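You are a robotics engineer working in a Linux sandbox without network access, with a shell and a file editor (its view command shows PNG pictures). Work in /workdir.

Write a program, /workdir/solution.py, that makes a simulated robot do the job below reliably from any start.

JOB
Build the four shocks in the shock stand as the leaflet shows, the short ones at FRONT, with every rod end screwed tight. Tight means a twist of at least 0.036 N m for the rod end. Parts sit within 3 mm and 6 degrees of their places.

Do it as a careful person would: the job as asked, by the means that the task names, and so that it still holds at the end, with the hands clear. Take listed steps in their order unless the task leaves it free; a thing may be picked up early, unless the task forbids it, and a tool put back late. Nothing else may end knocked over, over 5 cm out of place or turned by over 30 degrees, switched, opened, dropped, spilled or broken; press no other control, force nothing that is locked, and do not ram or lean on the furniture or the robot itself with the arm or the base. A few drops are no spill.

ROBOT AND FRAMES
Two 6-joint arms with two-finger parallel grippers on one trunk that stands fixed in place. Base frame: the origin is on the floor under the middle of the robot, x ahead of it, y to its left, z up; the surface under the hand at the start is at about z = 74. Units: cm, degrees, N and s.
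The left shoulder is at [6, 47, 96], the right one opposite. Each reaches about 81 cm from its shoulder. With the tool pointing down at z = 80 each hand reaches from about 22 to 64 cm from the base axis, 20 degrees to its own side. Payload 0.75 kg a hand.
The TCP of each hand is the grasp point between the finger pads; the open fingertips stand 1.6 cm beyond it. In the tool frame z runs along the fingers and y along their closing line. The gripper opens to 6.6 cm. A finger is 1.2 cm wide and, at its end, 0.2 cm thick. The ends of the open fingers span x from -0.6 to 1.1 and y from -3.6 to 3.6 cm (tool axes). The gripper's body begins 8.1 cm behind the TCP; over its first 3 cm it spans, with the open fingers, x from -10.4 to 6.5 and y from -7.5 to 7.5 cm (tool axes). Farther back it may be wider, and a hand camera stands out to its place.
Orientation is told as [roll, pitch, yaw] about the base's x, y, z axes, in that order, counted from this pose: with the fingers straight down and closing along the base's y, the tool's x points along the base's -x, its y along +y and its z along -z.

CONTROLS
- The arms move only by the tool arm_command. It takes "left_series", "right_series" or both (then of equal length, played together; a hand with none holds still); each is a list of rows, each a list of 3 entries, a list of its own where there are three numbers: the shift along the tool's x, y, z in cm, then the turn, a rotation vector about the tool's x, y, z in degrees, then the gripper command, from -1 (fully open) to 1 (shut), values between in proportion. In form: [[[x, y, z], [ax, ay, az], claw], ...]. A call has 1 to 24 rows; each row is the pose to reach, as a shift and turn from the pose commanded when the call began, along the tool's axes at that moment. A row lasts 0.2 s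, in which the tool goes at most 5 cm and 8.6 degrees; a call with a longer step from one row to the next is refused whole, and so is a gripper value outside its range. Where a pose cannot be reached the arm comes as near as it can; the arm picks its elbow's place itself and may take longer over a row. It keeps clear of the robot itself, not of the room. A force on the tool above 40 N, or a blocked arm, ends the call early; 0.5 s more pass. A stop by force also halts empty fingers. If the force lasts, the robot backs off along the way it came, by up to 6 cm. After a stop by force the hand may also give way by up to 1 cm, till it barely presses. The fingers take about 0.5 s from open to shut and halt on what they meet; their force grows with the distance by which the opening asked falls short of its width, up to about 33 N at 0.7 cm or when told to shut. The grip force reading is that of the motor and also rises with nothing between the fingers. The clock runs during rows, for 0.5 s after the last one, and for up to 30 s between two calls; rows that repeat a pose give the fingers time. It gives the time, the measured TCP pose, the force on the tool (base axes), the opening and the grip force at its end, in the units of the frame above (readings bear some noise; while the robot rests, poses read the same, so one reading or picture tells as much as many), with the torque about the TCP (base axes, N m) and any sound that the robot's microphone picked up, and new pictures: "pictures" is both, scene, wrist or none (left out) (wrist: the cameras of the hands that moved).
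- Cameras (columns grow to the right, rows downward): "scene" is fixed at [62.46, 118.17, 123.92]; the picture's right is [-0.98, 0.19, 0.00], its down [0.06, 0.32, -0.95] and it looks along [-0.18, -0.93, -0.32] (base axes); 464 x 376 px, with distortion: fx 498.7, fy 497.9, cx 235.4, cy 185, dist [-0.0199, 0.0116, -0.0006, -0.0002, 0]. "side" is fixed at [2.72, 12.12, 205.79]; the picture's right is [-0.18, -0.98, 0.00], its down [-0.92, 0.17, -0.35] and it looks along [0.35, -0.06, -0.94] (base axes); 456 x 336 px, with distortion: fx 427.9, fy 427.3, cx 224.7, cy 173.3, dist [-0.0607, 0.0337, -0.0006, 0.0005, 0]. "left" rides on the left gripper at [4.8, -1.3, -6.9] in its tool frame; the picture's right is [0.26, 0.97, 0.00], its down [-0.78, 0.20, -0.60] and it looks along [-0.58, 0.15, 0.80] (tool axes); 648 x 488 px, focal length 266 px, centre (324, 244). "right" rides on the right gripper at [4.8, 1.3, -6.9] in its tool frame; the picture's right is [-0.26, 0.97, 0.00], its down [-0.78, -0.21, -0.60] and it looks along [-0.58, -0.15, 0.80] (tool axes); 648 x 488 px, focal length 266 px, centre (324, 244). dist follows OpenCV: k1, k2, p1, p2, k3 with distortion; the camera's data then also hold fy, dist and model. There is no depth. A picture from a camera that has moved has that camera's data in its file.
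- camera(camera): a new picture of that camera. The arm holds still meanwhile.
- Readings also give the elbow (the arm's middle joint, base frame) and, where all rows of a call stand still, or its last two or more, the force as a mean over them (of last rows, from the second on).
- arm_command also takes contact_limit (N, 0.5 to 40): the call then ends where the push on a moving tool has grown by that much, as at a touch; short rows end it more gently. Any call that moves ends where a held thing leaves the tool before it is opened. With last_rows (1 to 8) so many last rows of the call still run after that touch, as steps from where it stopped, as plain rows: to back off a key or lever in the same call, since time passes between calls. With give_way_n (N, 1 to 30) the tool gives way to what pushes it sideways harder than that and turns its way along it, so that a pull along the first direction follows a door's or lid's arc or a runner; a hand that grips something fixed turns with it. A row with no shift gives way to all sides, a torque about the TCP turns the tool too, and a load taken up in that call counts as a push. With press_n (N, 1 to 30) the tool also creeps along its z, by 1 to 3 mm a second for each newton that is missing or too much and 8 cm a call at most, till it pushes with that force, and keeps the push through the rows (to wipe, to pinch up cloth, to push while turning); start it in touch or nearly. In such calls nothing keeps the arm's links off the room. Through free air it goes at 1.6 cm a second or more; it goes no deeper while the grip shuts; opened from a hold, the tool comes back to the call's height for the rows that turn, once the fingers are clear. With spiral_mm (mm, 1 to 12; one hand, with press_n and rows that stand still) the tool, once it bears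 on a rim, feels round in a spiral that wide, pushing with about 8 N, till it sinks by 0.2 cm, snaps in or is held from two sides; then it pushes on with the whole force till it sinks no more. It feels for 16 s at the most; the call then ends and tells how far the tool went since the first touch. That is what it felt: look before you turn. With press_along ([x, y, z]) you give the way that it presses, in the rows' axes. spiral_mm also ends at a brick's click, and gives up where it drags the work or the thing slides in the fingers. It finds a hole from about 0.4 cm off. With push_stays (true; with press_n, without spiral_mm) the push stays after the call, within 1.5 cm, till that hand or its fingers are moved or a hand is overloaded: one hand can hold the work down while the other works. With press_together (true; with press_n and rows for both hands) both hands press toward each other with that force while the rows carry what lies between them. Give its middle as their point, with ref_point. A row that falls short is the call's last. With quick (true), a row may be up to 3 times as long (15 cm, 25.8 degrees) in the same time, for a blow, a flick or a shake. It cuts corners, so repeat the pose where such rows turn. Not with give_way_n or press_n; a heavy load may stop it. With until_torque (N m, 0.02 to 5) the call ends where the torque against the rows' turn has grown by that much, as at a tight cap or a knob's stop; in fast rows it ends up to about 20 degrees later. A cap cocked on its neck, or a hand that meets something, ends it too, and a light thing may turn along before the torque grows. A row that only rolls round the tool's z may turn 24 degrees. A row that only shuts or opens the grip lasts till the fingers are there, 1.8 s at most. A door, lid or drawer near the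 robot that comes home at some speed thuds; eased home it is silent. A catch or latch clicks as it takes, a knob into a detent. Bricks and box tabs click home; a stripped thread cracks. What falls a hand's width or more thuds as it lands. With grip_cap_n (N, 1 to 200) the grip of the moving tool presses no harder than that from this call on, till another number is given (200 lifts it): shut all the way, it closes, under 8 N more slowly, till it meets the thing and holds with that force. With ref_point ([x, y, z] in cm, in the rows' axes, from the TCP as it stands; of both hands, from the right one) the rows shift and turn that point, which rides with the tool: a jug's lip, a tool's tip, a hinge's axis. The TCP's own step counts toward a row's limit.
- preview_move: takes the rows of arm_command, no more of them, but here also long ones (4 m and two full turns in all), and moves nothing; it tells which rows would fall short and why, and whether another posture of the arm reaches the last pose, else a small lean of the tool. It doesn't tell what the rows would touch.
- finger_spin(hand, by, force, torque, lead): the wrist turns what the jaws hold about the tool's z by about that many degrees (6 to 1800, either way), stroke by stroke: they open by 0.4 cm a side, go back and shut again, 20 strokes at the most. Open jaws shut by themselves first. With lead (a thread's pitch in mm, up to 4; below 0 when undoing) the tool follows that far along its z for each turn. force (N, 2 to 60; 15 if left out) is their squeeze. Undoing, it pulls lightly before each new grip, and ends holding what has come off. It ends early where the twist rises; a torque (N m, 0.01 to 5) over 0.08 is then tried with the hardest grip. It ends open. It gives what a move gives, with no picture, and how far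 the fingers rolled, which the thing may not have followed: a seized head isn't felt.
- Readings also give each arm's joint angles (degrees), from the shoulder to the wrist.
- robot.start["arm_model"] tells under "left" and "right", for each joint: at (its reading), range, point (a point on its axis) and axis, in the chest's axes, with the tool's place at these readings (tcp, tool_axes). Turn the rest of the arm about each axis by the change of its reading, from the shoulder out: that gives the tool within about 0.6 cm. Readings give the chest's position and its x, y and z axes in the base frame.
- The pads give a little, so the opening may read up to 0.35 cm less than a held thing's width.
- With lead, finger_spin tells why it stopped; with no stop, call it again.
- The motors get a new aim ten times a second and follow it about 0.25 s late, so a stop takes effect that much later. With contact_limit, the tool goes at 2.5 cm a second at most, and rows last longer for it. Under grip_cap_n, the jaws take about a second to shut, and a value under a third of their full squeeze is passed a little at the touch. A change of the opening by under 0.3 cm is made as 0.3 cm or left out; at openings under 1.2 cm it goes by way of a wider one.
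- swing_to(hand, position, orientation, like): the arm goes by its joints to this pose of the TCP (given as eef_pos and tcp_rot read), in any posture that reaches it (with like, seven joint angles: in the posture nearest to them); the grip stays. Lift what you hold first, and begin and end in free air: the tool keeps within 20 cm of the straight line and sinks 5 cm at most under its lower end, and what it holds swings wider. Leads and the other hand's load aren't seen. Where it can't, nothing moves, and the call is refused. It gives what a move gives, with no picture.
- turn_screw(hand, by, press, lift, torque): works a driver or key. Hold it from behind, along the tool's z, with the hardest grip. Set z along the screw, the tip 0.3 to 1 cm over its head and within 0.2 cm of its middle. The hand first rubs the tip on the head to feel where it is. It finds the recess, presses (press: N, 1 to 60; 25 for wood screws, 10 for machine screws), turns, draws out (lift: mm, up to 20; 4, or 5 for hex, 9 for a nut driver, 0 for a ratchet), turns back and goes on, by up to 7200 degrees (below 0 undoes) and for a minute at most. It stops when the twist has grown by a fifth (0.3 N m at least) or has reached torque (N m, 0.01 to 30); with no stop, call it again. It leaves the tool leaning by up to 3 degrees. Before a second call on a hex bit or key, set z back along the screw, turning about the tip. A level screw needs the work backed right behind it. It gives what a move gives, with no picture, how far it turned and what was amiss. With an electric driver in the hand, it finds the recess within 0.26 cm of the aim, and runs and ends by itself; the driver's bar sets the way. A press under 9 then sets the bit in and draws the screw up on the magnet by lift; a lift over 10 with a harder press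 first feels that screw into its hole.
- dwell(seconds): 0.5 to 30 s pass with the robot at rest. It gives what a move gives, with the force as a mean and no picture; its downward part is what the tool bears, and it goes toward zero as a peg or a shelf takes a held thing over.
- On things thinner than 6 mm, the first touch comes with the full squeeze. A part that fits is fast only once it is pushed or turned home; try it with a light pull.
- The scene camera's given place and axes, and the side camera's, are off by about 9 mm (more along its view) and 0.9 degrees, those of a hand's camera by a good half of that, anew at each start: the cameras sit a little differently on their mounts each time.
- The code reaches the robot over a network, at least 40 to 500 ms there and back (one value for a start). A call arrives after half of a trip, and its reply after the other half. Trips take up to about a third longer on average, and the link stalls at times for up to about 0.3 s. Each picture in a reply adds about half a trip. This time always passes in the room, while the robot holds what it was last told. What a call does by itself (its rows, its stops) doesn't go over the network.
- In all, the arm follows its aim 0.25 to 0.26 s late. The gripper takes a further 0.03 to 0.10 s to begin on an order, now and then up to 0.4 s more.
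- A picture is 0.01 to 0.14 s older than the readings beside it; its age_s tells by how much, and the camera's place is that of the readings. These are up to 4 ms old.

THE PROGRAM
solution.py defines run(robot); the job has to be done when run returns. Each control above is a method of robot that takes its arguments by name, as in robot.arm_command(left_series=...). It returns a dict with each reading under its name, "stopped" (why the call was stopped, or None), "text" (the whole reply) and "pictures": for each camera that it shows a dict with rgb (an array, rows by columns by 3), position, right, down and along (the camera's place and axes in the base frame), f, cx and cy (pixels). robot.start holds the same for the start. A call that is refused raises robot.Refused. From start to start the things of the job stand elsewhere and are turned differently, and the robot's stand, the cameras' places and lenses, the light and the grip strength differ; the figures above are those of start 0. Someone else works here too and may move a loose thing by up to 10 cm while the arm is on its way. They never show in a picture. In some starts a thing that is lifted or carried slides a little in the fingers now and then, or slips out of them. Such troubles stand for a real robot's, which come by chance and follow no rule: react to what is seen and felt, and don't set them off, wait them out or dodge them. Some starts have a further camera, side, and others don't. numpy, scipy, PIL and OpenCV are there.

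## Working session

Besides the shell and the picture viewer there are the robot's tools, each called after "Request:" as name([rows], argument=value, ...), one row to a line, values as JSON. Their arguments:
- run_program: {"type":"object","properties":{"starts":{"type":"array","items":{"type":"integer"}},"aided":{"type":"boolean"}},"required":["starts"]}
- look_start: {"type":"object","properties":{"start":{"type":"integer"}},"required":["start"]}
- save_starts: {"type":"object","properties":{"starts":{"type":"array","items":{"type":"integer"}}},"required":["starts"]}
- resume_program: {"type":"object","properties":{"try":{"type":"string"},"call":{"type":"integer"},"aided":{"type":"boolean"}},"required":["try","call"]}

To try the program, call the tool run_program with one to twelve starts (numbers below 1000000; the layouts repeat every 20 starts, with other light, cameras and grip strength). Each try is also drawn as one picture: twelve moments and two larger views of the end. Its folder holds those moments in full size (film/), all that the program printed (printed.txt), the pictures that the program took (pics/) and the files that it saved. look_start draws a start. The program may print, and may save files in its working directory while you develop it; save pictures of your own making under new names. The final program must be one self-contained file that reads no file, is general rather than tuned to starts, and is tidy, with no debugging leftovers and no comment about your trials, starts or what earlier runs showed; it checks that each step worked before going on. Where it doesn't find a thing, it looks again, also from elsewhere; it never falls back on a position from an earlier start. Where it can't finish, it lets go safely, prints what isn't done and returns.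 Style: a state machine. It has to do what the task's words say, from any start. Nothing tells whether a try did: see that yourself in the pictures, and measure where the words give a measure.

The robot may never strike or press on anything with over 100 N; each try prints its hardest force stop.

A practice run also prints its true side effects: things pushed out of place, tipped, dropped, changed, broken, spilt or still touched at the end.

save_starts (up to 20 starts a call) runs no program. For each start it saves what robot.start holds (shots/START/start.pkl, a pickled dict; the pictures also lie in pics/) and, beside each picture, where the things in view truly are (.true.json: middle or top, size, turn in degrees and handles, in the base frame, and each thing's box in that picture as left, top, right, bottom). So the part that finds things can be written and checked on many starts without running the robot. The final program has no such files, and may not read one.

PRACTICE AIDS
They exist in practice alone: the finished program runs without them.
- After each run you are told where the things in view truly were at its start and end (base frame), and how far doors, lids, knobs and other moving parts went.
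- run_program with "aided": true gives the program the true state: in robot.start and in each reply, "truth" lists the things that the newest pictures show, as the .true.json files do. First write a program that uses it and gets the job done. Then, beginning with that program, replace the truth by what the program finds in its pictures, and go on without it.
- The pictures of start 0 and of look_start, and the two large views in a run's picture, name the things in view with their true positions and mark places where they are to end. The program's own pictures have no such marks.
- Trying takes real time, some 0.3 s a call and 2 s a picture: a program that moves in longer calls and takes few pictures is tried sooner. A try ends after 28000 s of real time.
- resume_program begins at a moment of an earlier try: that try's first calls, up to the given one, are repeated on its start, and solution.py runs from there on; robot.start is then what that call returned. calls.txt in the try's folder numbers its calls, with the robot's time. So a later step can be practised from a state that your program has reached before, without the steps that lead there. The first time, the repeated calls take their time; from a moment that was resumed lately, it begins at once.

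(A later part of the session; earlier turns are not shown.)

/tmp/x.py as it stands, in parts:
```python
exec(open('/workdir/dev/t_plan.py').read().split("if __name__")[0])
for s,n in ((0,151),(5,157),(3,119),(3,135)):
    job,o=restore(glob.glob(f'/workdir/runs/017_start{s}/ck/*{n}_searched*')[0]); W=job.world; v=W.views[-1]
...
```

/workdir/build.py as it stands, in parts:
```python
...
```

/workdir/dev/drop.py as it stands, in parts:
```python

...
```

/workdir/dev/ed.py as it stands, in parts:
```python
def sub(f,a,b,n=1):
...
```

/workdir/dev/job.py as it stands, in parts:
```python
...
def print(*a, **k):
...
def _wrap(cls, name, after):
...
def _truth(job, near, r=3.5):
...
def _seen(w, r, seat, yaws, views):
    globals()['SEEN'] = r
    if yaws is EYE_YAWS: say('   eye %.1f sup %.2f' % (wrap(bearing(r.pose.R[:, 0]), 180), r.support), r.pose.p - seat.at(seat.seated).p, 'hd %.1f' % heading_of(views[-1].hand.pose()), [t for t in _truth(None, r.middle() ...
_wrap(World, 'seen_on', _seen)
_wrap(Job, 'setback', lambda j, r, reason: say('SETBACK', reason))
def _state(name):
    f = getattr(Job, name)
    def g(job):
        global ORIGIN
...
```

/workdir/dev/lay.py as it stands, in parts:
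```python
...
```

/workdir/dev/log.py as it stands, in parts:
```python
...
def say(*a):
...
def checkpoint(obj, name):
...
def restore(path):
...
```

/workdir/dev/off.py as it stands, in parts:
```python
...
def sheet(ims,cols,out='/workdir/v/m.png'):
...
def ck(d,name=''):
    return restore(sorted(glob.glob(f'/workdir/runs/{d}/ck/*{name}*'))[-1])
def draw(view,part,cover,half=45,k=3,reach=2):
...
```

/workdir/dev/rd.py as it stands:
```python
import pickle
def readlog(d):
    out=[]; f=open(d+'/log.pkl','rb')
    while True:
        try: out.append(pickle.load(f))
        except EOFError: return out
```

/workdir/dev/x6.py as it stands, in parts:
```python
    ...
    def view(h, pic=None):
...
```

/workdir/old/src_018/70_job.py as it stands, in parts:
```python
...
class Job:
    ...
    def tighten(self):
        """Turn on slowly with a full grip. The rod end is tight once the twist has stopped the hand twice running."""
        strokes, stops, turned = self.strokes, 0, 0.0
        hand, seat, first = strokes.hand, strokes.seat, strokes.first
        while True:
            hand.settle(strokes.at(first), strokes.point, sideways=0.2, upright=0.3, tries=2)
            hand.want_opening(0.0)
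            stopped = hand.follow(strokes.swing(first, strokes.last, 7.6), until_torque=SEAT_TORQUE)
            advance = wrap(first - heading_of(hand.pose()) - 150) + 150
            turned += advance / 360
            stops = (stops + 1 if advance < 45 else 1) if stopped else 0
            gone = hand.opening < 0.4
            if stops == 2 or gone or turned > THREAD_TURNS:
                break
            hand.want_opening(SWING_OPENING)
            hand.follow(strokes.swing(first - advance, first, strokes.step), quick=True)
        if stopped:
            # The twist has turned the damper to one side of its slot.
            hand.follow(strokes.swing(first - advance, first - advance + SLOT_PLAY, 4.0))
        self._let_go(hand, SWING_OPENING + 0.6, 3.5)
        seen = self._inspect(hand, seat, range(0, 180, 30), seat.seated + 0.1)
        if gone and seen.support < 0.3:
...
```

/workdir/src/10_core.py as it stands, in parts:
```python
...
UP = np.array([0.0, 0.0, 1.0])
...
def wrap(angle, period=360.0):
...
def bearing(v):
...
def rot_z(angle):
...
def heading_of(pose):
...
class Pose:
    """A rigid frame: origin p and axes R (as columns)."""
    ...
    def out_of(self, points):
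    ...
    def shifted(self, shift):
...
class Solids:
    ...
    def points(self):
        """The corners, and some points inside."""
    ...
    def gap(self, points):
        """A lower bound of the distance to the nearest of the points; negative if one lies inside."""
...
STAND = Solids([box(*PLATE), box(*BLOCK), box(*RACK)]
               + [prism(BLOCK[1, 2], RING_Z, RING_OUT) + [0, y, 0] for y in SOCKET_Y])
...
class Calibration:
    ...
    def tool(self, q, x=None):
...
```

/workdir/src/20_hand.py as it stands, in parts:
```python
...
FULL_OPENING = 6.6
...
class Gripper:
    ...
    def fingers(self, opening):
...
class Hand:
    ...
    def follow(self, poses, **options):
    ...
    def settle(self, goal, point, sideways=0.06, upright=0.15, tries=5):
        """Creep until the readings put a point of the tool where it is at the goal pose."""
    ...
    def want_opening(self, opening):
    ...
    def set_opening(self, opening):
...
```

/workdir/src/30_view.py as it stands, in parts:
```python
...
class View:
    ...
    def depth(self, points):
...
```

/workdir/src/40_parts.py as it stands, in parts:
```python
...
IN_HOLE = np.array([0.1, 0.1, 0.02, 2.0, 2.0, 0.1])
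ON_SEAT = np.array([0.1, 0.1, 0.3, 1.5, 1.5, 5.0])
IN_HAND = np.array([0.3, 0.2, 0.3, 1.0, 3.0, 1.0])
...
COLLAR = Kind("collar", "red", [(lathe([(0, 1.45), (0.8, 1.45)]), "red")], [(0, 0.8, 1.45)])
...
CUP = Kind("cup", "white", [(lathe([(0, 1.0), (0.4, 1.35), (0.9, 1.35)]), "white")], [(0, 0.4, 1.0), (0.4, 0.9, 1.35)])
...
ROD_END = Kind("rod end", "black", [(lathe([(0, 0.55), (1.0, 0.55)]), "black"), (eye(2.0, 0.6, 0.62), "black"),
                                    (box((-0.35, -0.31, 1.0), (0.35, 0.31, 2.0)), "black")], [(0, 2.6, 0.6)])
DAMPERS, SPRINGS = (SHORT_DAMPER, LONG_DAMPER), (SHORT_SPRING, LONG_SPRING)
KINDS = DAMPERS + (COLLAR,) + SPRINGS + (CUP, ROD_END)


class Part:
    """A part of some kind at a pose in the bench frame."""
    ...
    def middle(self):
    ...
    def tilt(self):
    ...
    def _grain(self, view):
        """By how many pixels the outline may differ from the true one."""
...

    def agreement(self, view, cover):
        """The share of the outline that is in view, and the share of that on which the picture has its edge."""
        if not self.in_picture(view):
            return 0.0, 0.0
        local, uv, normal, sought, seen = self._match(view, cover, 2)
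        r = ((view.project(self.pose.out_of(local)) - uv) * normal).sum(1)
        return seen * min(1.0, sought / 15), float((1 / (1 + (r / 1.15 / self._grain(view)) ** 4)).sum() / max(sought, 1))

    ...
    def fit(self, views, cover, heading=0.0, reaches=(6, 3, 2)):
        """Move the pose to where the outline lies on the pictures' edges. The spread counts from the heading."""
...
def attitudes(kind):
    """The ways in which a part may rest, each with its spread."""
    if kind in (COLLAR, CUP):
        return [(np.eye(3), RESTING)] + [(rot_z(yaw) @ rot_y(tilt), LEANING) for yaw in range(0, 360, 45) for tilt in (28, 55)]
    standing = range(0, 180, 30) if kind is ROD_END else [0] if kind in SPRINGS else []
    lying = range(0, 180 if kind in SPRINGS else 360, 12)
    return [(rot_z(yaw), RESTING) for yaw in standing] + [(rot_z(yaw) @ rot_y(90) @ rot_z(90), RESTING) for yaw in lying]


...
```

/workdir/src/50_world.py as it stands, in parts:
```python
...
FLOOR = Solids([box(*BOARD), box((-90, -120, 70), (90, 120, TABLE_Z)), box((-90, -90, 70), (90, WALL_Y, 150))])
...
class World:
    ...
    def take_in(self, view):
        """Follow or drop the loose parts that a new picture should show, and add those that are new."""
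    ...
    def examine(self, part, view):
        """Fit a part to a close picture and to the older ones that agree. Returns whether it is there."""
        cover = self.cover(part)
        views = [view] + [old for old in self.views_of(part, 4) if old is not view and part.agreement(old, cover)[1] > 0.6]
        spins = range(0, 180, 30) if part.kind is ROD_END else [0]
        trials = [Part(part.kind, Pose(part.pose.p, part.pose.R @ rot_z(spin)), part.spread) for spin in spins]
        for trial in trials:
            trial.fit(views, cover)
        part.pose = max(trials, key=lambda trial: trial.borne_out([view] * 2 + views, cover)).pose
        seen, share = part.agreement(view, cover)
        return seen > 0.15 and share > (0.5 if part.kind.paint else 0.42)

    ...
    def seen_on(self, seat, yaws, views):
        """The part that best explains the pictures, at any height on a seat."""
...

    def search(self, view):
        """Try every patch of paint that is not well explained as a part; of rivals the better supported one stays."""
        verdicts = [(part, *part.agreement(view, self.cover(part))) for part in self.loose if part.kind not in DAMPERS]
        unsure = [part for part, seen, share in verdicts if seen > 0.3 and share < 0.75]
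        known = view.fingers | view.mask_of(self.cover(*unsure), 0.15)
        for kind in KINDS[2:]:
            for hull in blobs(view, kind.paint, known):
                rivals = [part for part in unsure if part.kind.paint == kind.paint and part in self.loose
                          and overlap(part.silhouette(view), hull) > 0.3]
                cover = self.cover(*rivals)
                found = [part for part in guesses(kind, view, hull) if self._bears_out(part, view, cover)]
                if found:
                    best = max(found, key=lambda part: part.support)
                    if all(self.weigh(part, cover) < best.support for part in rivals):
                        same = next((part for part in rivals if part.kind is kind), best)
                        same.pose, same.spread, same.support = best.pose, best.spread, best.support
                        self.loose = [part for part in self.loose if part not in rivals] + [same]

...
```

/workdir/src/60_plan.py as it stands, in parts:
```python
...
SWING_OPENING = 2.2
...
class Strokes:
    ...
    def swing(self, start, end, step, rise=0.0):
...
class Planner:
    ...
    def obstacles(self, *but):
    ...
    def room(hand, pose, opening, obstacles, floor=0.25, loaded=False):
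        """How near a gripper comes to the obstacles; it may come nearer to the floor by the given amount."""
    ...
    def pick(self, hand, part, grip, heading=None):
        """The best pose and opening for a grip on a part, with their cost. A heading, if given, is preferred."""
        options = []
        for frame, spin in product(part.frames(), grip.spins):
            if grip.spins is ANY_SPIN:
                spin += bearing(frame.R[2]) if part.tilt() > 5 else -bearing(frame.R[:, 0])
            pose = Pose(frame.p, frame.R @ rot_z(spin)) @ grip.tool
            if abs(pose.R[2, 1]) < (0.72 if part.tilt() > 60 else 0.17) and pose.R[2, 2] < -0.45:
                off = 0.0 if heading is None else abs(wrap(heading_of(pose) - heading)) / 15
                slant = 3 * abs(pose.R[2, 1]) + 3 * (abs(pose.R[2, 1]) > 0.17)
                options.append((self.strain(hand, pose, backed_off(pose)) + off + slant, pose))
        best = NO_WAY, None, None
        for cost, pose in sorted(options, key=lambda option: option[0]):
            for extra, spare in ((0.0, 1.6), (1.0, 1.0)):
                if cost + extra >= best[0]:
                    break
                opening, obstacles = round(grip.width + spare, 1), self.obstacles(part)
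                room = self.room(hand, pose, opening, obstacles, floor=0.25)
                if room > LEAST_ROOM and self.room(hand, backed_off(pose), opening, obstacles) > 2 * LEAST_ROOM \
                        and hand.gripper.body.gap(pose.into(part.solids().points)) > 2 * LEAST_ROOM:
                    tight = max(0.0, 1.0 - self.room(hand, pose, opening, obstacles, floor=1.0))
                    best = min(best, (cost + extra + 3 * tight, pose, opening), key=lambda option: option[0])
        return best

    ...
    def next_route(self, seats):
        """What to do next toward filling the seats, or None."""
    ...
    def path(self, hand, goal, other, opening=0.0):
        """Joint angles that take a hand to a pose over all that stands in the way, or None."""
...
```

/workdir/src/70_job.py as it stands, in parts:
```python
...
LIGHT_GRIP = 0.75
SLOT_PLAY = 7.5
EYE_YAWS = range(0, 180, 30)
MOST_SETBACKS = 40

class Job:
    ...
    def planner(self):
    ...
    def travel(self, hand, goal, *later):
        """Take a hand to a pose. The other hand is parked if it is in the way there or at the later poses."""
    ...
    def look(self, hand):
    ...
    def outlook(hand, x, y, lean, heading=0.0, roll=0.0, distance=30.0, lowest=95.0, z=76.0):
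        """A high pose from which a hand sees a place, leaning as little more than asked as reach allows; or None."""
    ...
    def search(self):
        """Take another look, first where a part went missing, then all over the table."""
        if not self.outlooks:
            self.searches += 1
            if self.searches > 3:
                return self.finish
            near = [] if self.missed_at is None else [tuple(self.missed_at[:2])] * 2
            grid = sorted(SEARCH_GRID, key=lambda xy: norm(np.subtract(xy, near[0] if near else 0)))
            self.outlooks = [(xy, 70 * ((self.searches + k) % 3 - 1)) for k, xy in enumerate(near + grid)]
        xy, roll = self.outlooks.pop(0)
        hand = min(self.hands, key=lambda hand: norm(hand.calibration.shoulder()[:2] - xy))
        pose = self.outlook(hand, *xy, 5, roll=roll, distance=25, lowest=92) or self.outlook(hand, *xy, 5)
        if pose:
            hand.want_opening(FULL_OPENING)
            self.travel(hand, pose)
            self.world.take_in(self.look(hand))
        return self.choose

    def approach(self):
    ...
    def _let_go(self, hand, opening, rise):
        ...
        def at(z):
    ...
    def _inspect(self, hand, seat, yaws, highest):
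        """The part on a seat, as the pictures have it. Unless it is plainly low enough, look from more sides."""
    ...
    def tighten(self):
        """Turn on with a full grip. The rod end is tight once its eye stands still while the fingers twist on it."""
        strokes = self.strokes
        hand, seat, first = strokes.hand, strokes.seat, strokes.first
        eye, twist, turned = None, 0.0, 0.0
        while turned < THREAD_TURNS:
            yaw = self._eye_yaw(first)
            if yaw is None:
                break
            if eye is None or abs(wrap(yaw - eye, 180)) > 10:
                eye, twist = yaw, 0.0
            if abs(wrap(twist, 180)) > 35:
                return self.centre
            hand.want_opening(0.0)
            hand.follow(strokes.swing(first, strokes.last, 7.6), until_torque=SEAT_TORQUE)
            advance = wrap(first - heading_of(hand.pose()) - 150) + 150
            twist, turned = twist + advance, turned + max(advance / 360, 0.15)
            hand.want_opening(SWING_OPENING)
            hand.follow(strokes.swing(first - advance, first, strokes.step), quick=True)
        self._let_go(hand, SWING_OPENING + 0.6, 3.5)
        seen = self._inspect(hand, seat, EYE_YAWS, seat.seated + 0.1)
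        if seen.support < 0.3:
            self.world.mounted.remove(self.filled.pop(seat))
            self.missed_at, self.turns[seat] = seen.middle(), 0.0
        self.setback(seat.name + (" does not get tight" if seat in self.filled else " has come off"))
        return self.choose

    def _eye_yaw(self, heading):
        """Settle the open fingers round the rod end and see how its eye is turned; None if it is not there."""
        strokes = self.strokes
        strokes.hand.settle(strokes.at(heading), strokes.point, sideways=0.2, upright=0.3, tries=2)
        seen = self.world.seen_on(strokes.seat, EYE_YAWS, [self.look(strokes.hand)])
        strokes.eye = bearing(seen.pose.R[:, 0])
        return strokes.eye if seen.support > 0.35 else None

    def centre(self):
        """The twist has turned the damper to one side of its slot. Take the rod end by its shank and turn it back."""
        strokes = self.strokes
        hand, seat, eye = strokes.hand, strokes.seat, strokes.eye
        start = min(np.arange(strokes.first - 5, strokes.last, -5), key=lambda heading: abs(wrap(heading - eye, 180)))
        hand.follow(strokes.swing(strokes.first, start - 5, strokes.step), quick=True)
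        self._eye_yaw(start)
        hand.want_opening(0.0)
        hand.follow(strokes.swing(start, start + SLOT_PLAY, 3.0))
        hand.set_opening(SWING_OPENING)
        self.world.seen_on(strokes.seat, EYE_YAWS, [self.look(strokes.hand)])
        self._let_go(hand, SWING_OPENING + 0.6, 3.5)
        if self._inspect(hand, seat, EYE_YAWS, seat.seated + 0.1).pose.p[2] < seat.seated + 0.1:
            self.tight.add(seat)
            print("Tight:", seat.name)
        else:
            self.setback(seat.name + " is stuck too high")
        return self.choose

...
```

```bash
cd /workdir && cat dev/ed.py && cat > /tmp/e1.py <<'E'
exec(open('/workdir/dev/ed.py').read())
sub('40', "ON_SEAT = np.array([0.1, 0.1, 0.3, 1.5, 1.5, 5.0])", "ON_SEAT = np.array([0.1, 0.1, 0.3, 1.5, 1.5, 12.0])")
sub('40', '''    def agreement(self, view, cover):
''', '''    def agreement(self, view, cover, tolerance=1.15):
''')
sub('40', "return seen * min(1.0, sought / 15), float((1 / (1 + (r / 1.15 / self._grain(view)) ** 4)).sum() / max(sought, 1))",
 "hits = 1 / (1 + (r / tolerance / self._grain(view)) ** 4)\n        return seen * min(1.0, sought / 15), float(hits.sum() / max(sought, 1))")
sub('50', '''    def search(self, view):
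''', '''    def eye_on(self, seat, view):
        """How the eye of the rod end on a seat is turned, from a picture between the fingers; None if it is not there."""
        view.fingers[:] = False
        seen = self.seen_on(seat, EYE_YAWS, [view])
        trials = [Part(ROD_END, Pose(seen.pose.p, rot_z(yaw)), ON_SEAT) for yaw in range(0, 180, 20)]
        for trial in trials:
            trial.fit([view], STAND, reaches=(4, 3, 2, 2, 1.5))
        best = max(trials, key=lambda trial: trial.agreement(view, STAND, 0.4)[1])
        return bearing(best.pose.R[:, 0]) if seen.support > 0.45 else None

    def search(self, view):
''')
sub('70', "EYE_YAWS = range(0, 180, 30)\n", "")
sub('40', "KINDS = DAMPERS + (COLLAR,) + SPRINGS + (CUP, ROD_END)\n", "KINDS = DAMPERS + (COLLAR,) + SPRINGS + (CUP, ROD_END)\nEYE_YAWS = range(0, 180, 30)\n")
sub('40', "standing = range(0, 180, 30) if kind is ROD_END", "standing = EYE_YAWS if kind is ROD_END")
sub('50', "spins = range(0, 180, 30) if part.kind is ROD_END else [0]", "spins = EYE_YAWS if part.kind is ROD_END else [0]")
sub('70', '''            yaw = self._eye_yaw(first)
            if yaw is None:
                break
            if eye is None or abs(wrap(yaw - eye, 180)) > 10:
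                eye, twist = yaw, 0.0
            if abs(wrap(twist, 180)) > 35:
                return self.centre
''', '''            hand.settle(strokes.at(first), strokes.point, sideways=0.2, upright=0.3, tries=2)
            strokes.eye = self.world.eye_on(seat, self.look(hand))
            if strokes.eye is None:
                break
            if eye is None or abs(wrap(strokes.eye - eye, 180)) > 9:
                eye, twist = strokes.eye, 0.0
            if abs(wrap(twist, 180)) > 27:
                return self.centre
''')
s=open('/workdir/src/70_job.py').read()
a=s.index("    def _eye_yaw(self, heading):"); b=s.index("        self._let_go(hand, SWING_OPENING + 0.6, 3.5)\n        if self._inspect(hand, seat, EYE_YAWS")
s=s[:a]+'''    def centre(self):
        """The twist has turned the damper to one side of its slot. Take the rod end by its shank, make sure of that
        with a light turn, and turn it back."""
        strokes = self.strokes
        hand, seat, eye = strokes.hand, strokes.seat, strokes.eye
        low = min(np.arange(strokes.first - 10, strokes.last, -5), key=lambda heading: abs(wrap(heading + 5 - eye, 180)))
        hand.follow(strokes.swing(strokes.first, low + 10, strokes.step), quick=True)
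        for start, end, opening in ((low + 10, low, LIGHT_GRIP), (low, low + SLOT_PLAY, 0.0)):
            hand.settle(strokes.at(start), strokes.point, sideways=0.15, upright=0.3, tries=3)
            hand.want_opening(opening)
            hand.follow(strokes.swing(start, end, 3.0))
            hand.set_opening(SWING_OPENING)
'''+s[b:]
open('/workdir/src/70_job.py','w').write(s)
sub('60', '''            if abs(pose.R[2, 1]) < (0.72 if part.tilt() > 60 else 0.17) and pose.R[2, 2] < -0.45:
''', '''            if abs(pose.R[2, 1]) < (0.72 if part.tilt() > 60 else 0.17) and pose.R[2, 2] < -0.45:
                if part.tilt() > 60:
                    pose = pose.shifted(np.clip(0.12 - FLOOR.gap(pose.out_of(hand.gripper.points(2.5))), 0, 0.25) * UP)
''')
sub('70', '''        pose = self.outlook(hand, *xy, 5, roll=roll, distance=25, lowest=92) or self.outlook(hand, *xy, 5)
        if pose:
            hand.want_opening(FULL_OPENING)
            self.travel(hand, pose)
            self.world.take_in(self.look(hand))
        return self.choose
''', '''        planner = self.planner()
        for pose in (self.outlook(hand, *xy, 5, roll=roll, distance=25, lowest=92), self.outlook(hand, *xy, 5)):
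            if pose and planner.room(hand, pose, FULL_OPENING, planner.obstacles(), 0.0) > 1.5:
                hand.want_opening(FULL_OPENING)
                self.travel(hand, pose)
                self.world.take_in(self.look(hand))
                break
        return self.choose
''')
E
python3 /tmp/e1.py && python3 - <<'E'
import re
s=open('/workdir/dev/job.py').read()
a=s.index("    if yaws is EYE_YAWS: say("); b=s.index("_wrap(World, 'seen_on', _seen)")
s=s[:a]+s[b:]
s=s.replace("_wrap(World, 'seen_on', _seen)\n","""_wrap(World, 'seen_on', _seen)
def _eye(w, r, seat, view):
    say('   eye', r and round(r % 180), 'sup %.2f' % SEEN.support, SEEN.pose.p - seat.at(seat.seated).p, 'hd %.1f' % heading_of(view.hand.pose()), [t for t in _truth(None, SEEN.middle(), 1.5) if 'damper' in t or 'rod' in t]); checkpoint((SEEN, [view], STAND), 'eye')
_wrap(World, 'eye_on', _eye)
""")
open('/workdir/dev/job.py','w').write(s)
E
cat > dev/t_drop.py <<'E'
exec(open('/workdir/dev/off.py').read())
for d in ('019_start61','019_start66'):
    job,o=ck(d,'searched'); pl=job.planner()
    seats=[s for s in job.steps[-1] if s not in job.filled]
    t=time.time(); r=pl.next_route(seats); print(r and (r.cost,r.seat.name,r.seat.xy,r.hand.side,r.pose.p,r.grip.tool.R[:,2]),time.time()-t)
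E
python3 dev/t_drop.py; grep -n -A40 "injected drop" runs/019_start67/log.txt | grep -E "loose|ROUTE" | cut -c1-200 | head; grep -B3 -A1 "cannot be taken" runs/019_start67/log.txt | cut -c1-200
```

```text
def sub(f,a,b,n=1):
    f=f if f.startswith('/') else '/workdir/'+([x for x in __import__('glob').glob('src/%s*'%f,root_dir='/workdir')] or [f])[0]
    s=open(f).read(); c=s.count(a); assert c>=1,(f,a); assert n==0 or c==1,(f,a,c); open(f,'w').write(s.replace(a,b))
(np.float64(7.5706699305733895), 'the rod end of shock 4', array([ 0. , -7.2]), 'right', array([ -8.98, -23.31,  76.46]), array([ 0.82,  0.  , -0.57])) 0.9381580352783203
(np.float64(11.48296208533272), 'the rod end of shock 1', array([0. , 7.2]), 'right', array([ -5.76, -13.08,  76.75]), array([-0.97,  0.  , -0.26])) 0.7991125583648682
700-[435 754]    loose [] TRUE []
702-[435 754] ROUTE right rod end [ -9.8  -23.36  76.2 ] -> [0.  2.4] the rod end of shock 2 cost 0.4 lean 10 cpu 0.3
[634 1208]    move r 16 to [-6.1  -3.34 85.11] miss [-0.01  0.11  0.12] dq [ 0.01 -0.09 -0.08  0.46 -0.04 -0.4 ] F [-0.1, 2.5, 0.9] T [-0.13, 0.09, -0.06] op 1.65 0.0 
[635 1208]    look r True 110 0.71 [-0.01  0.   -0.   -0.    0.01  0.03]
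[635 1208]    examine True rod end [-5.06 -2.19 76.2 ] yaw 37 tilt 0.0 [1.   0.62] []
[635 1208] SETBACK a rod end cannot be taken as planned
[635 1208] == choose
--
[638 1222]    move l 27 to [-7.96 -0.52 83.29] miss [-0.27  0.16 -0.41] dq [ 0.11 -0.    0.69 -0.23 -0.33  0.2 ] F [-1.1, 0.0, -1.5] T [-0.11, 0.04, -0.11] op 2.1 0.2 
[639 1222]    look l True 86 0.59 [-0.   -0.    0.01 -0.01 -0.01  0.02]
[639 1222]    examine True rod end [-5.   -2.25 76.2 ] yaw 119 tilt 0.0 [1.   0.66] []
[639 1222] SETBACK a rod end cannot be taken as planned
[639 1222] == choose
```

```bash
cd /workdir && sed -n '/^\[628 /,/^\[676 /p' runs/019_start67/log.txt | grep -E "ROUTE|examine|load|opening|SETBACK|CHECK|CAUGHT" | cut -c1-200; cat > dev/t_x.py <<'E'
exec(open('/workdir/dev/off.py').read())
d=sys.argv[1]; lo,hi=int(sys.argv[2]),int(sys.argv[3]); ims=[]
for f in sorted(glob.glob(f'/workdir/runs/{d}/ck/*')):
    b=os.path.basename(f)
    if lo<=int(b[:4])<=hi and b[5:-4] in ('examine','load','check','eye'):
        part,views,cover=restore(f)
        for v in views:
            half=int(np.clip(part.kind.height*0.75*v.f/v.depth(part.middle()),40,120)); z=draw(v,part,cover,half,240/half/2*1.0 if half!=40 else 3); cv2.putText(z.im,b[:-4],(3,230),0,.42,(255,255,0),1,cv2.LINE_AA); ims.append(z)
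sheet(ims,6)
E
python3 dev/t_x.py 019_start67 630 670
```

```text
[633 1202] ROUTE right rod end [-5.07 -2.24 76.2 ] -> [0.  7.2] the rod end of shock 1 cost 4.7 lean 25 cpu 0.3
[635 1208]    examine True rod end [-5.06 -2.19 76.2 ] yaw 37 tilt 0.0 [1.   0.62] []
[635 1208] SETBACK a rod end cannot be taken as planned
[635 1208] ROUTE left rod end [-5.06 -2.19 76.2 ] -> [0.  7.2] the rod end of shock 1 cost 8.5 lean 50 cpu 0.6
[639 1222]    examine True rod end [-5.   -2.25 76.2 ] yaw 119 tilt 0.0 [1.   0.66] []
[639 1222] SETBACK a rod end cannot be taken as planned
[639 1222] ROUTE right rod end [-5.   -2.25 76.2 ] -> [0.  7.2] the rod end of shock 1 cost 10.9 lean -25 cpu 0.6
[644 1238]    examine True rod end [-5.03 -2.24 76.2 ] yaw 53 tilt 0.0 [1.   0.71] []
[648 1244]    opening r 0.0 -> 1.2 32.7 
[655 1265]    load True mid [-0.11  7.29 89.13] yaw 149 tilt 0.5 slid [ 0.12  0.1  -0.02] agree [0.24 0.97 0.37 1.  ] ['short damper [ 0.   7.2 81.2] y-86.0 t0', 'short spring [ 0.   7.2 82.1] y168.0 
[666 1277]    CAUGHT True -0.08 ['short damper [ 0.   7.2 81.2] y-89.0 t0', 'short spring [ 0.   7.2 82.1] y166.0 t0', 'spring cup [-0.1  7.2 85.2] y-82.0 t0', 'spring collar [-0.1  7.3 78.7] y-84.0 t
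[667 1278]    opening r 2.1 -> 2.1 0.0 
[670 1280] CHECK rod end [-0.01  0.03  0.22] tilt 0.5 sup 0.85 tries 0 ['short damper [ 0.   7.3 81.2] y-89.0 t0', 'short spring [ 0.   7.2 82.1] y166.0 t0', 'spring cup [ 0.   7.3 85.1] y-82.0 t0', '
[700 1389]    opening l 2.2 -> 2.17 0.1 
[702 1390]    opening l 2.8000000000000003 -> 2.77 0.1 
```

View /workdir/v/m.png

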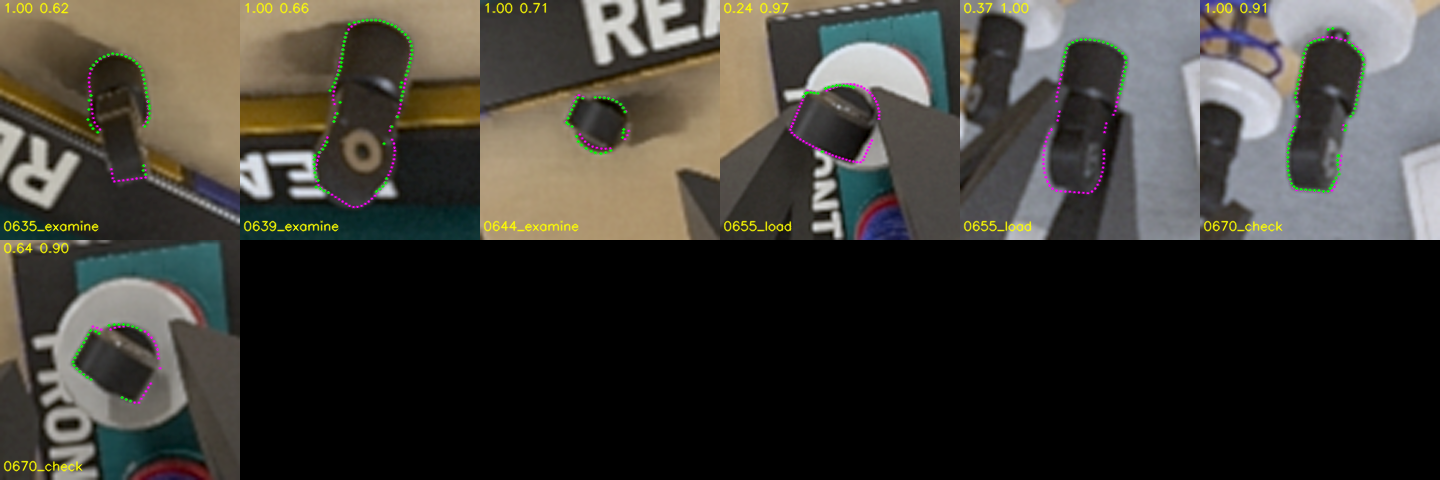

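```bash
cd /workdir && python3 build.py dev/job.py dev/drop.py "DROPS=[('damper',0.45),('damper',0.8)]" STOP_AFTER=4 SETBACKS=12
```

```text
2319 lines
```

Request:
run_program(starts=[68,69,71,72], aided=true)

```text
start 68: the program ran to its end; ended at 646 s after 282 calls; force stops 0; side effects: none; picture: runs/020_start68/film.png
truly, at the start (base frame, cm): short damper middle [56.5, -3.8, 80.4], turned -90.0 degrees; spring collar middle [38.5, 6.2, 75.3], turned -90.0 degrees; short spring middle [57.7, -29.2, 77.9], turned -41.0 degrees; spring cup middle [34.8, -13.6, 75.3], turned -22.0 degrees; short damper middle [56.5, 7.2, 80.4], turned -65.0 degrees; spring collar middle [38.5, 0.4, 75.3], turned -90.0 degrees; short spring middle [40.7, -35.3, 77.9], turned 9.0 degrees; spring cup middle [38.5, -18.9, 75.3], turned -90.0 degrees; long damper middle [56.5, -9.3, 81.2], turned -110.0 degrees; spring collar middle [38.5, -5.4, 75.3], turned -90.0 degrees; long spring middle [54.3, -55.3, 77.8], turned 54.0 degrees; spring cup middle [34.6, -31.4, 75.3], turned 28.0 degrees; long damper middle [56.5, 1.7, 81.2], turned -80.0 degrees; spring collar middle [44.4, 17.5, 74.4], turned -47.0 degrees; long spring middle [48.3, -60.7, 77.8], turned 135.0 degrees; spring cup middle [43.5, -43.8, 75.3], turned -67.0 degrees
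truly, at the end (base frame, cm): short damper middle [38.8, -2.9, 76.0], turned 33.0 degrees; spring collar middle [38.5, 6.2, 75.3], turned -90.0 degrees; short spring middle [57.7, -29.2, 77.9], turned -41.0 degrees; spring cup middle [34.8, -13.6, 75.3], turned -22.0 degrees; short damper middle [42.7, -8.4, 76.0], turned 69.0 degrees; spring collar middle [37.1, 1.6, 75.3], turned -106.0 degrees; short spring middle [40.7, -35.3, 77.9], turned 9.0 degrees; spring cup middle [38.5, -18.9, 75.3], turned -90.0 degrees; long damper middle [65.3, -10.5, 75.1], turned 126.0 degrees; spring collar middle [37.7, -5.9, 75.3], turned -94.0 degrees; long spring middle [54.3, -55.3, 77.8], turned 54.0 degrees; spring cup middle [34.6, -31.4, 75.3], turned 28.0 degrees; long damper middle [50.0, -29.0, 82.0], turned -90.0 degrees; spring collar middle [44.4, 17.5, 74.4], turned -47.0 degrees; long spring middle [48.3, -60.7, 77.8], turned 135.0 degrees; spring cup middle [43.5, -43.8, 75.3], turned -67.0 degrees
Setback: injected drop
Setback: a short damper slipped from the fingers
Setback: injected drop
Setback: a short damper slipped from the fingers
In place: the long damper of shock 4
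Setback: the right hand has no free way
Setback: the right hand has no free way
Setback: a short damper is not where it was
Setback: a short damper is not where it was
Setback: a short damper is not where it was
Setback: a short damper is not where it was
Setback: a short damper is not where it was
Setback: a short damper is not where it was
Not done: the short damper of shock 1 is not in place; the short damper of shock 2 is not

start 69: the program ran to its end; ended at 669 s after 309 calls; force stops 0; side effects: none; picture: runs/020_start69/film.png
truly, at the start (base frame, cm): short damper middle [51.5, 11.2, 80.4], turned -90.0 degrees; spring collar middle [33.5, 21.2, 75.3], turned -90.0 degrees; short spring middle [52.4, -18.4, 77.9], turned -89.0 degrees; spring cup middle [37.2, -15.1, 75.3], turned -107.0 degrees; short damper middle [51.5, 22.2, 80.4], turned -65.0 degrees; spring collar middle [33.5, 15.4, 75.3], turned -90.0 degrees; short spring middle [37.1, -28.5, 77.9], turned 156.0 degrees; spring cup middle [44.6, -28.0, 75.3], turned 172.0 degrees; long damper middle [51.5, 5.7, 81.2], turned -110.0 degrees; spring collar middle [33.5, 9.6, 75.3], turned -90.0 degrees; long spring middle [46.3, -44.3, 77.8], turned 96.0 degrees; spring cup middle [29.2, -9.2, 75.3], turned -159.0 degrees; long damper middle [51.5, 16.7, 81.2], turned -80.0 degrees; spring collar middle [29.4, 26.2, 74.9], turned -1.0 degrees; long spring middle [58.9, -33.4, 77.8], turned -135.0 degrees; spring cup middle [29.4, -15.5, 75.3], turned 111.0 degrees
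truly, at the end (base frame, cm): short damper middle [62.7, -1.9, 75.0], turned -177.0 degrees; spring collar middle [33.5, 21.2, 75.3], turned -90.0 degrees; short spring middle [52.4, -18.4, 77.9], turned -89.0 degrees; spring cup middle [37.2, -15.1, 75.3], turned -107.0 degrees; short damper middle [45.1, 0.3, 81.2], turned 91.0 degrees; spring collar middle [33.5, 15.4, 75.3], turned -90.0 degrees; short spring middle [37.1, -28.5, 77.9], turned 156.0 degrees; spring cup middle [44.6, -28.0, 75.3], turned 172.0 degrees; long damper middle [45.0, -9.2, 82.0], turned -92.0 degrees; spring collar middle [33.5, 9.6, 75.3], turned -90.0 degrees; long spring middle [46.3, -44.3, 77.8], turned 96.0 degrees; spring cup middle [29.2, -9.2, 75.3], turned -159.0 degrees; long damper middle [61.9, 20.6, 75.1], turned -4.0 degrees; spring collar middle [29.4, 26.2, 74.9], turned -1.0 degrees; long spring middle [58.9, -33.4, 77.8], turned -135.0 degrees; spring cup middle [29.4, -15.5, 75.3], turned 111.0 degrees
Setback: injected drop
Setback: a short damper slipped from the fingers
Setback: injected drop
Setback: a short damper slipped from the fingers
Setback: a short damper did not stay in its place
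In place: the long damper of shock 3
In place: the short damper of shock 1
Not done: the short damper of shock 2 is not in place; the long damper of shock 4 is not i

start 71: the program ran to its end; ended at 833 s after 384 calls; force stops 0; side effects: none; picture: runs/020_start71/film.png
truly, at the start (base frame, cm): short damper middle [51.5, 11.2, 80.4], turned -90.0 degrees; spring collar middle [42.9, 35.0, 74.4], turned -40.0 degrees; short spring middle [58.0, -22.7, 77.0], turned -148.0 degrees; spring cup middle [32.3, 0.7, 75.3], turned -135.0 degrees; short damper middle [51.5, 22.2, 80.4], turned -65.0 degrees; spring collar middle [33.5, 15.4, 75.3], turned -90.0 degrees; short spring middle [29.8, -16.7, 77.9], turned 137.0 degrees; spring cup middle [30.2, -5.1, 75.3], turned -52.0 degrees; long damper middle [51.5, 5.7, 81.2], turned -110.0 degrees; spring collar middle [33.5, 9.6, 75.3], turned -90.0 degrees; long spring middle [41.8, -40.3, 77.8], turned -66.0 degrees; spring cup middle [33.5, -9.7, 75.3], turned -90.0 degrees; long damper middle [51.5, 16.7, 81.2], turned -80.0 degrees; spring collar middle [41.0, 21.2, 75.3], turned -90.0 degrees; long spring middle [58.7, -32.7, 77.8], turned 68.0 degrees; spring cup middle [35.0, -14.2, 75.3], turned -81.0 degrees
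truly, at the end (base frame, cm): short damper middle [45.0, 0.4, 81.2], turned 97.0 degrees; spring collar middle [42.9, 35.0, 74.4], turned -40.0 degrees; short spring middle [58.0, -22.7, 77.0], turned -148.0 degrees; spring cup middle [32.3, 0.7, 75.3], turned -135.0 degrees; short damper middle [45.1, -4.4, 81.2], turned -90.0 degrees; spring collar middle [33.5, 15.4, 75.3], turned -90.0 degrees; short spring middle [29.8, -16.7, 77.9], turned 137.0 degrees; spring cup middle [30.2, -5.1, 75.3], turned -52.0 degrees; long damper middle [45.0, -9.3, 82.0], turned -92.0 degrees; spring collar middle [33.5, 9.6, 75.3], turned -90.0 degrees; long spring middle [41.8, -40.3, 77.8], turned -66.0 degrees; spring cup middle [33.5, -9.7, 75.3], turned -90.0 degrees; long damper middle [45.1, -14.0, 82.0], turned -91.0 degrees; spring collar middle [41.0, 21.2, 75.3], turned -90.0 degrees; long spring middle [58.7, -32.7, 77.8], turned 68.0 degrees; spring cup middle [35.0, -14.2, 75.3], turned -81.0 degrees
Setback: injected drop
Setback: a short damper slipped from the fingers
Setback: injected drop
Setback: a short damper slipped from the fingers
In place: the long damper of shock 3
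In place: the long damper of shock 4
In place: the short damper of shock 1
Setback: a short damper cannot be taken as planned
In place: the short damper of shock 2
Not done: the collar of shock 1 is not in place; the collar of shock 2 is not in place; th

start 72: the program ran to its end; ended at 793 s after 326 calls; force stops 0; side effects: none; picture: runs/020_start72/film.png
truly, at the start (base frame, cm): short damper middle [56.5, 6.2, 80.4], turned -90.0 degrees; spring collar middle [47.5, 29.8, 74.4], turned -141.0 degrees; short spring middle [55.4, -30.1, 77.9], turned -44.0 degrees; spring cup middle [38.2, -0.7, 75.3], turned 98.0 degrees; short damper middle [56.5, 17.2, 80.4], turned -65.0 degrees; spring collar middle [38.5, 10.4, 75.3], turned -90.0 degrees; short spring middle [35.1, -28.6, 77.9], turned 16.0 degrees; spring cup middle [34.1, -16.1, 75.3], turned -9.0 degrees; long damper middle [56.5, 0.7, 81.2], turned -110.0 degrees; spring collar middle [38.5, 4.6, 75.3], turned -90.0 degrees; long spring middle [47.6, -53.5, 77.8], turned -15.0 degrees; spring cup middle [46.5, -25.6, 75.3], turned 88.0 degrees; long damper middle [56.5, 11.7, 81.2], turned -80.0 degrees; spring collar middle [39.2, 25.8, 74.4], turned 164.0 degrees; long spring middle [50.1, -39.1, 78.7], turned -23.0 degrees; spring cup middle [49.2, -32.7, 75.3], turned -170.0 degrees
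truly, at the end (base frame, cm): short damper middle [50.0, -4.6, 81.2], turned -90.0 degrees; spring collar middle [47.5, 29.8, 74.4], turned -141.0 degrees; short spring middle [55.4, -30.1, 77.9], turned -44.0 degrees; spring cup middle [38.2, -0.7, 75.3], turned 98.0 degrees; short damper middle [31.6, -21.5, 75.2], turned -130.0 degrees; spring collar middle [38.5, 10.4, 75.3], turned -90.0 degrees; short spring middle [35.1, -28.6, 77.9], turned 16.0 degrees; spring cup middle [29.6, -22.7, 74.4], turned 30.0 degrees; long damper middle [49.9, -18.9, 82.0], turned -90.0 degrees; spring collar middle [38.5, 4.6, 75.3], turned -90.0 degrees; long spring middle [47.6, -53.5, 77.8], turned -15.0 degrees; spring cup middle [46.5, -25.6, 75.3], turned 88.0 degrees; long damper middle [50.0, -14.1, 82.0], turned -92.0 degrees; spring collar middle [39.2, 25.8, 74.4], turned 164.0 degrees; long spring middle [50.1, -39.1, 78.7], turned -23.0 degrees; spring cup middle [49.2, -32.7, 75.3], turned -170.0 degrees
Setback: injected drop
Setback: a short damper slipped from the fingers
Setback: injected drop
Setback: a short damper slipped from the fingers
In place: the long damper of shock 4
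Setback: a long damper is not where it was
In place: the long damper of shock 3
In place: the short damper of shock 1
Not done: the short damper of shock 2 is not in place; the collar of shock 1 is not in pla
```

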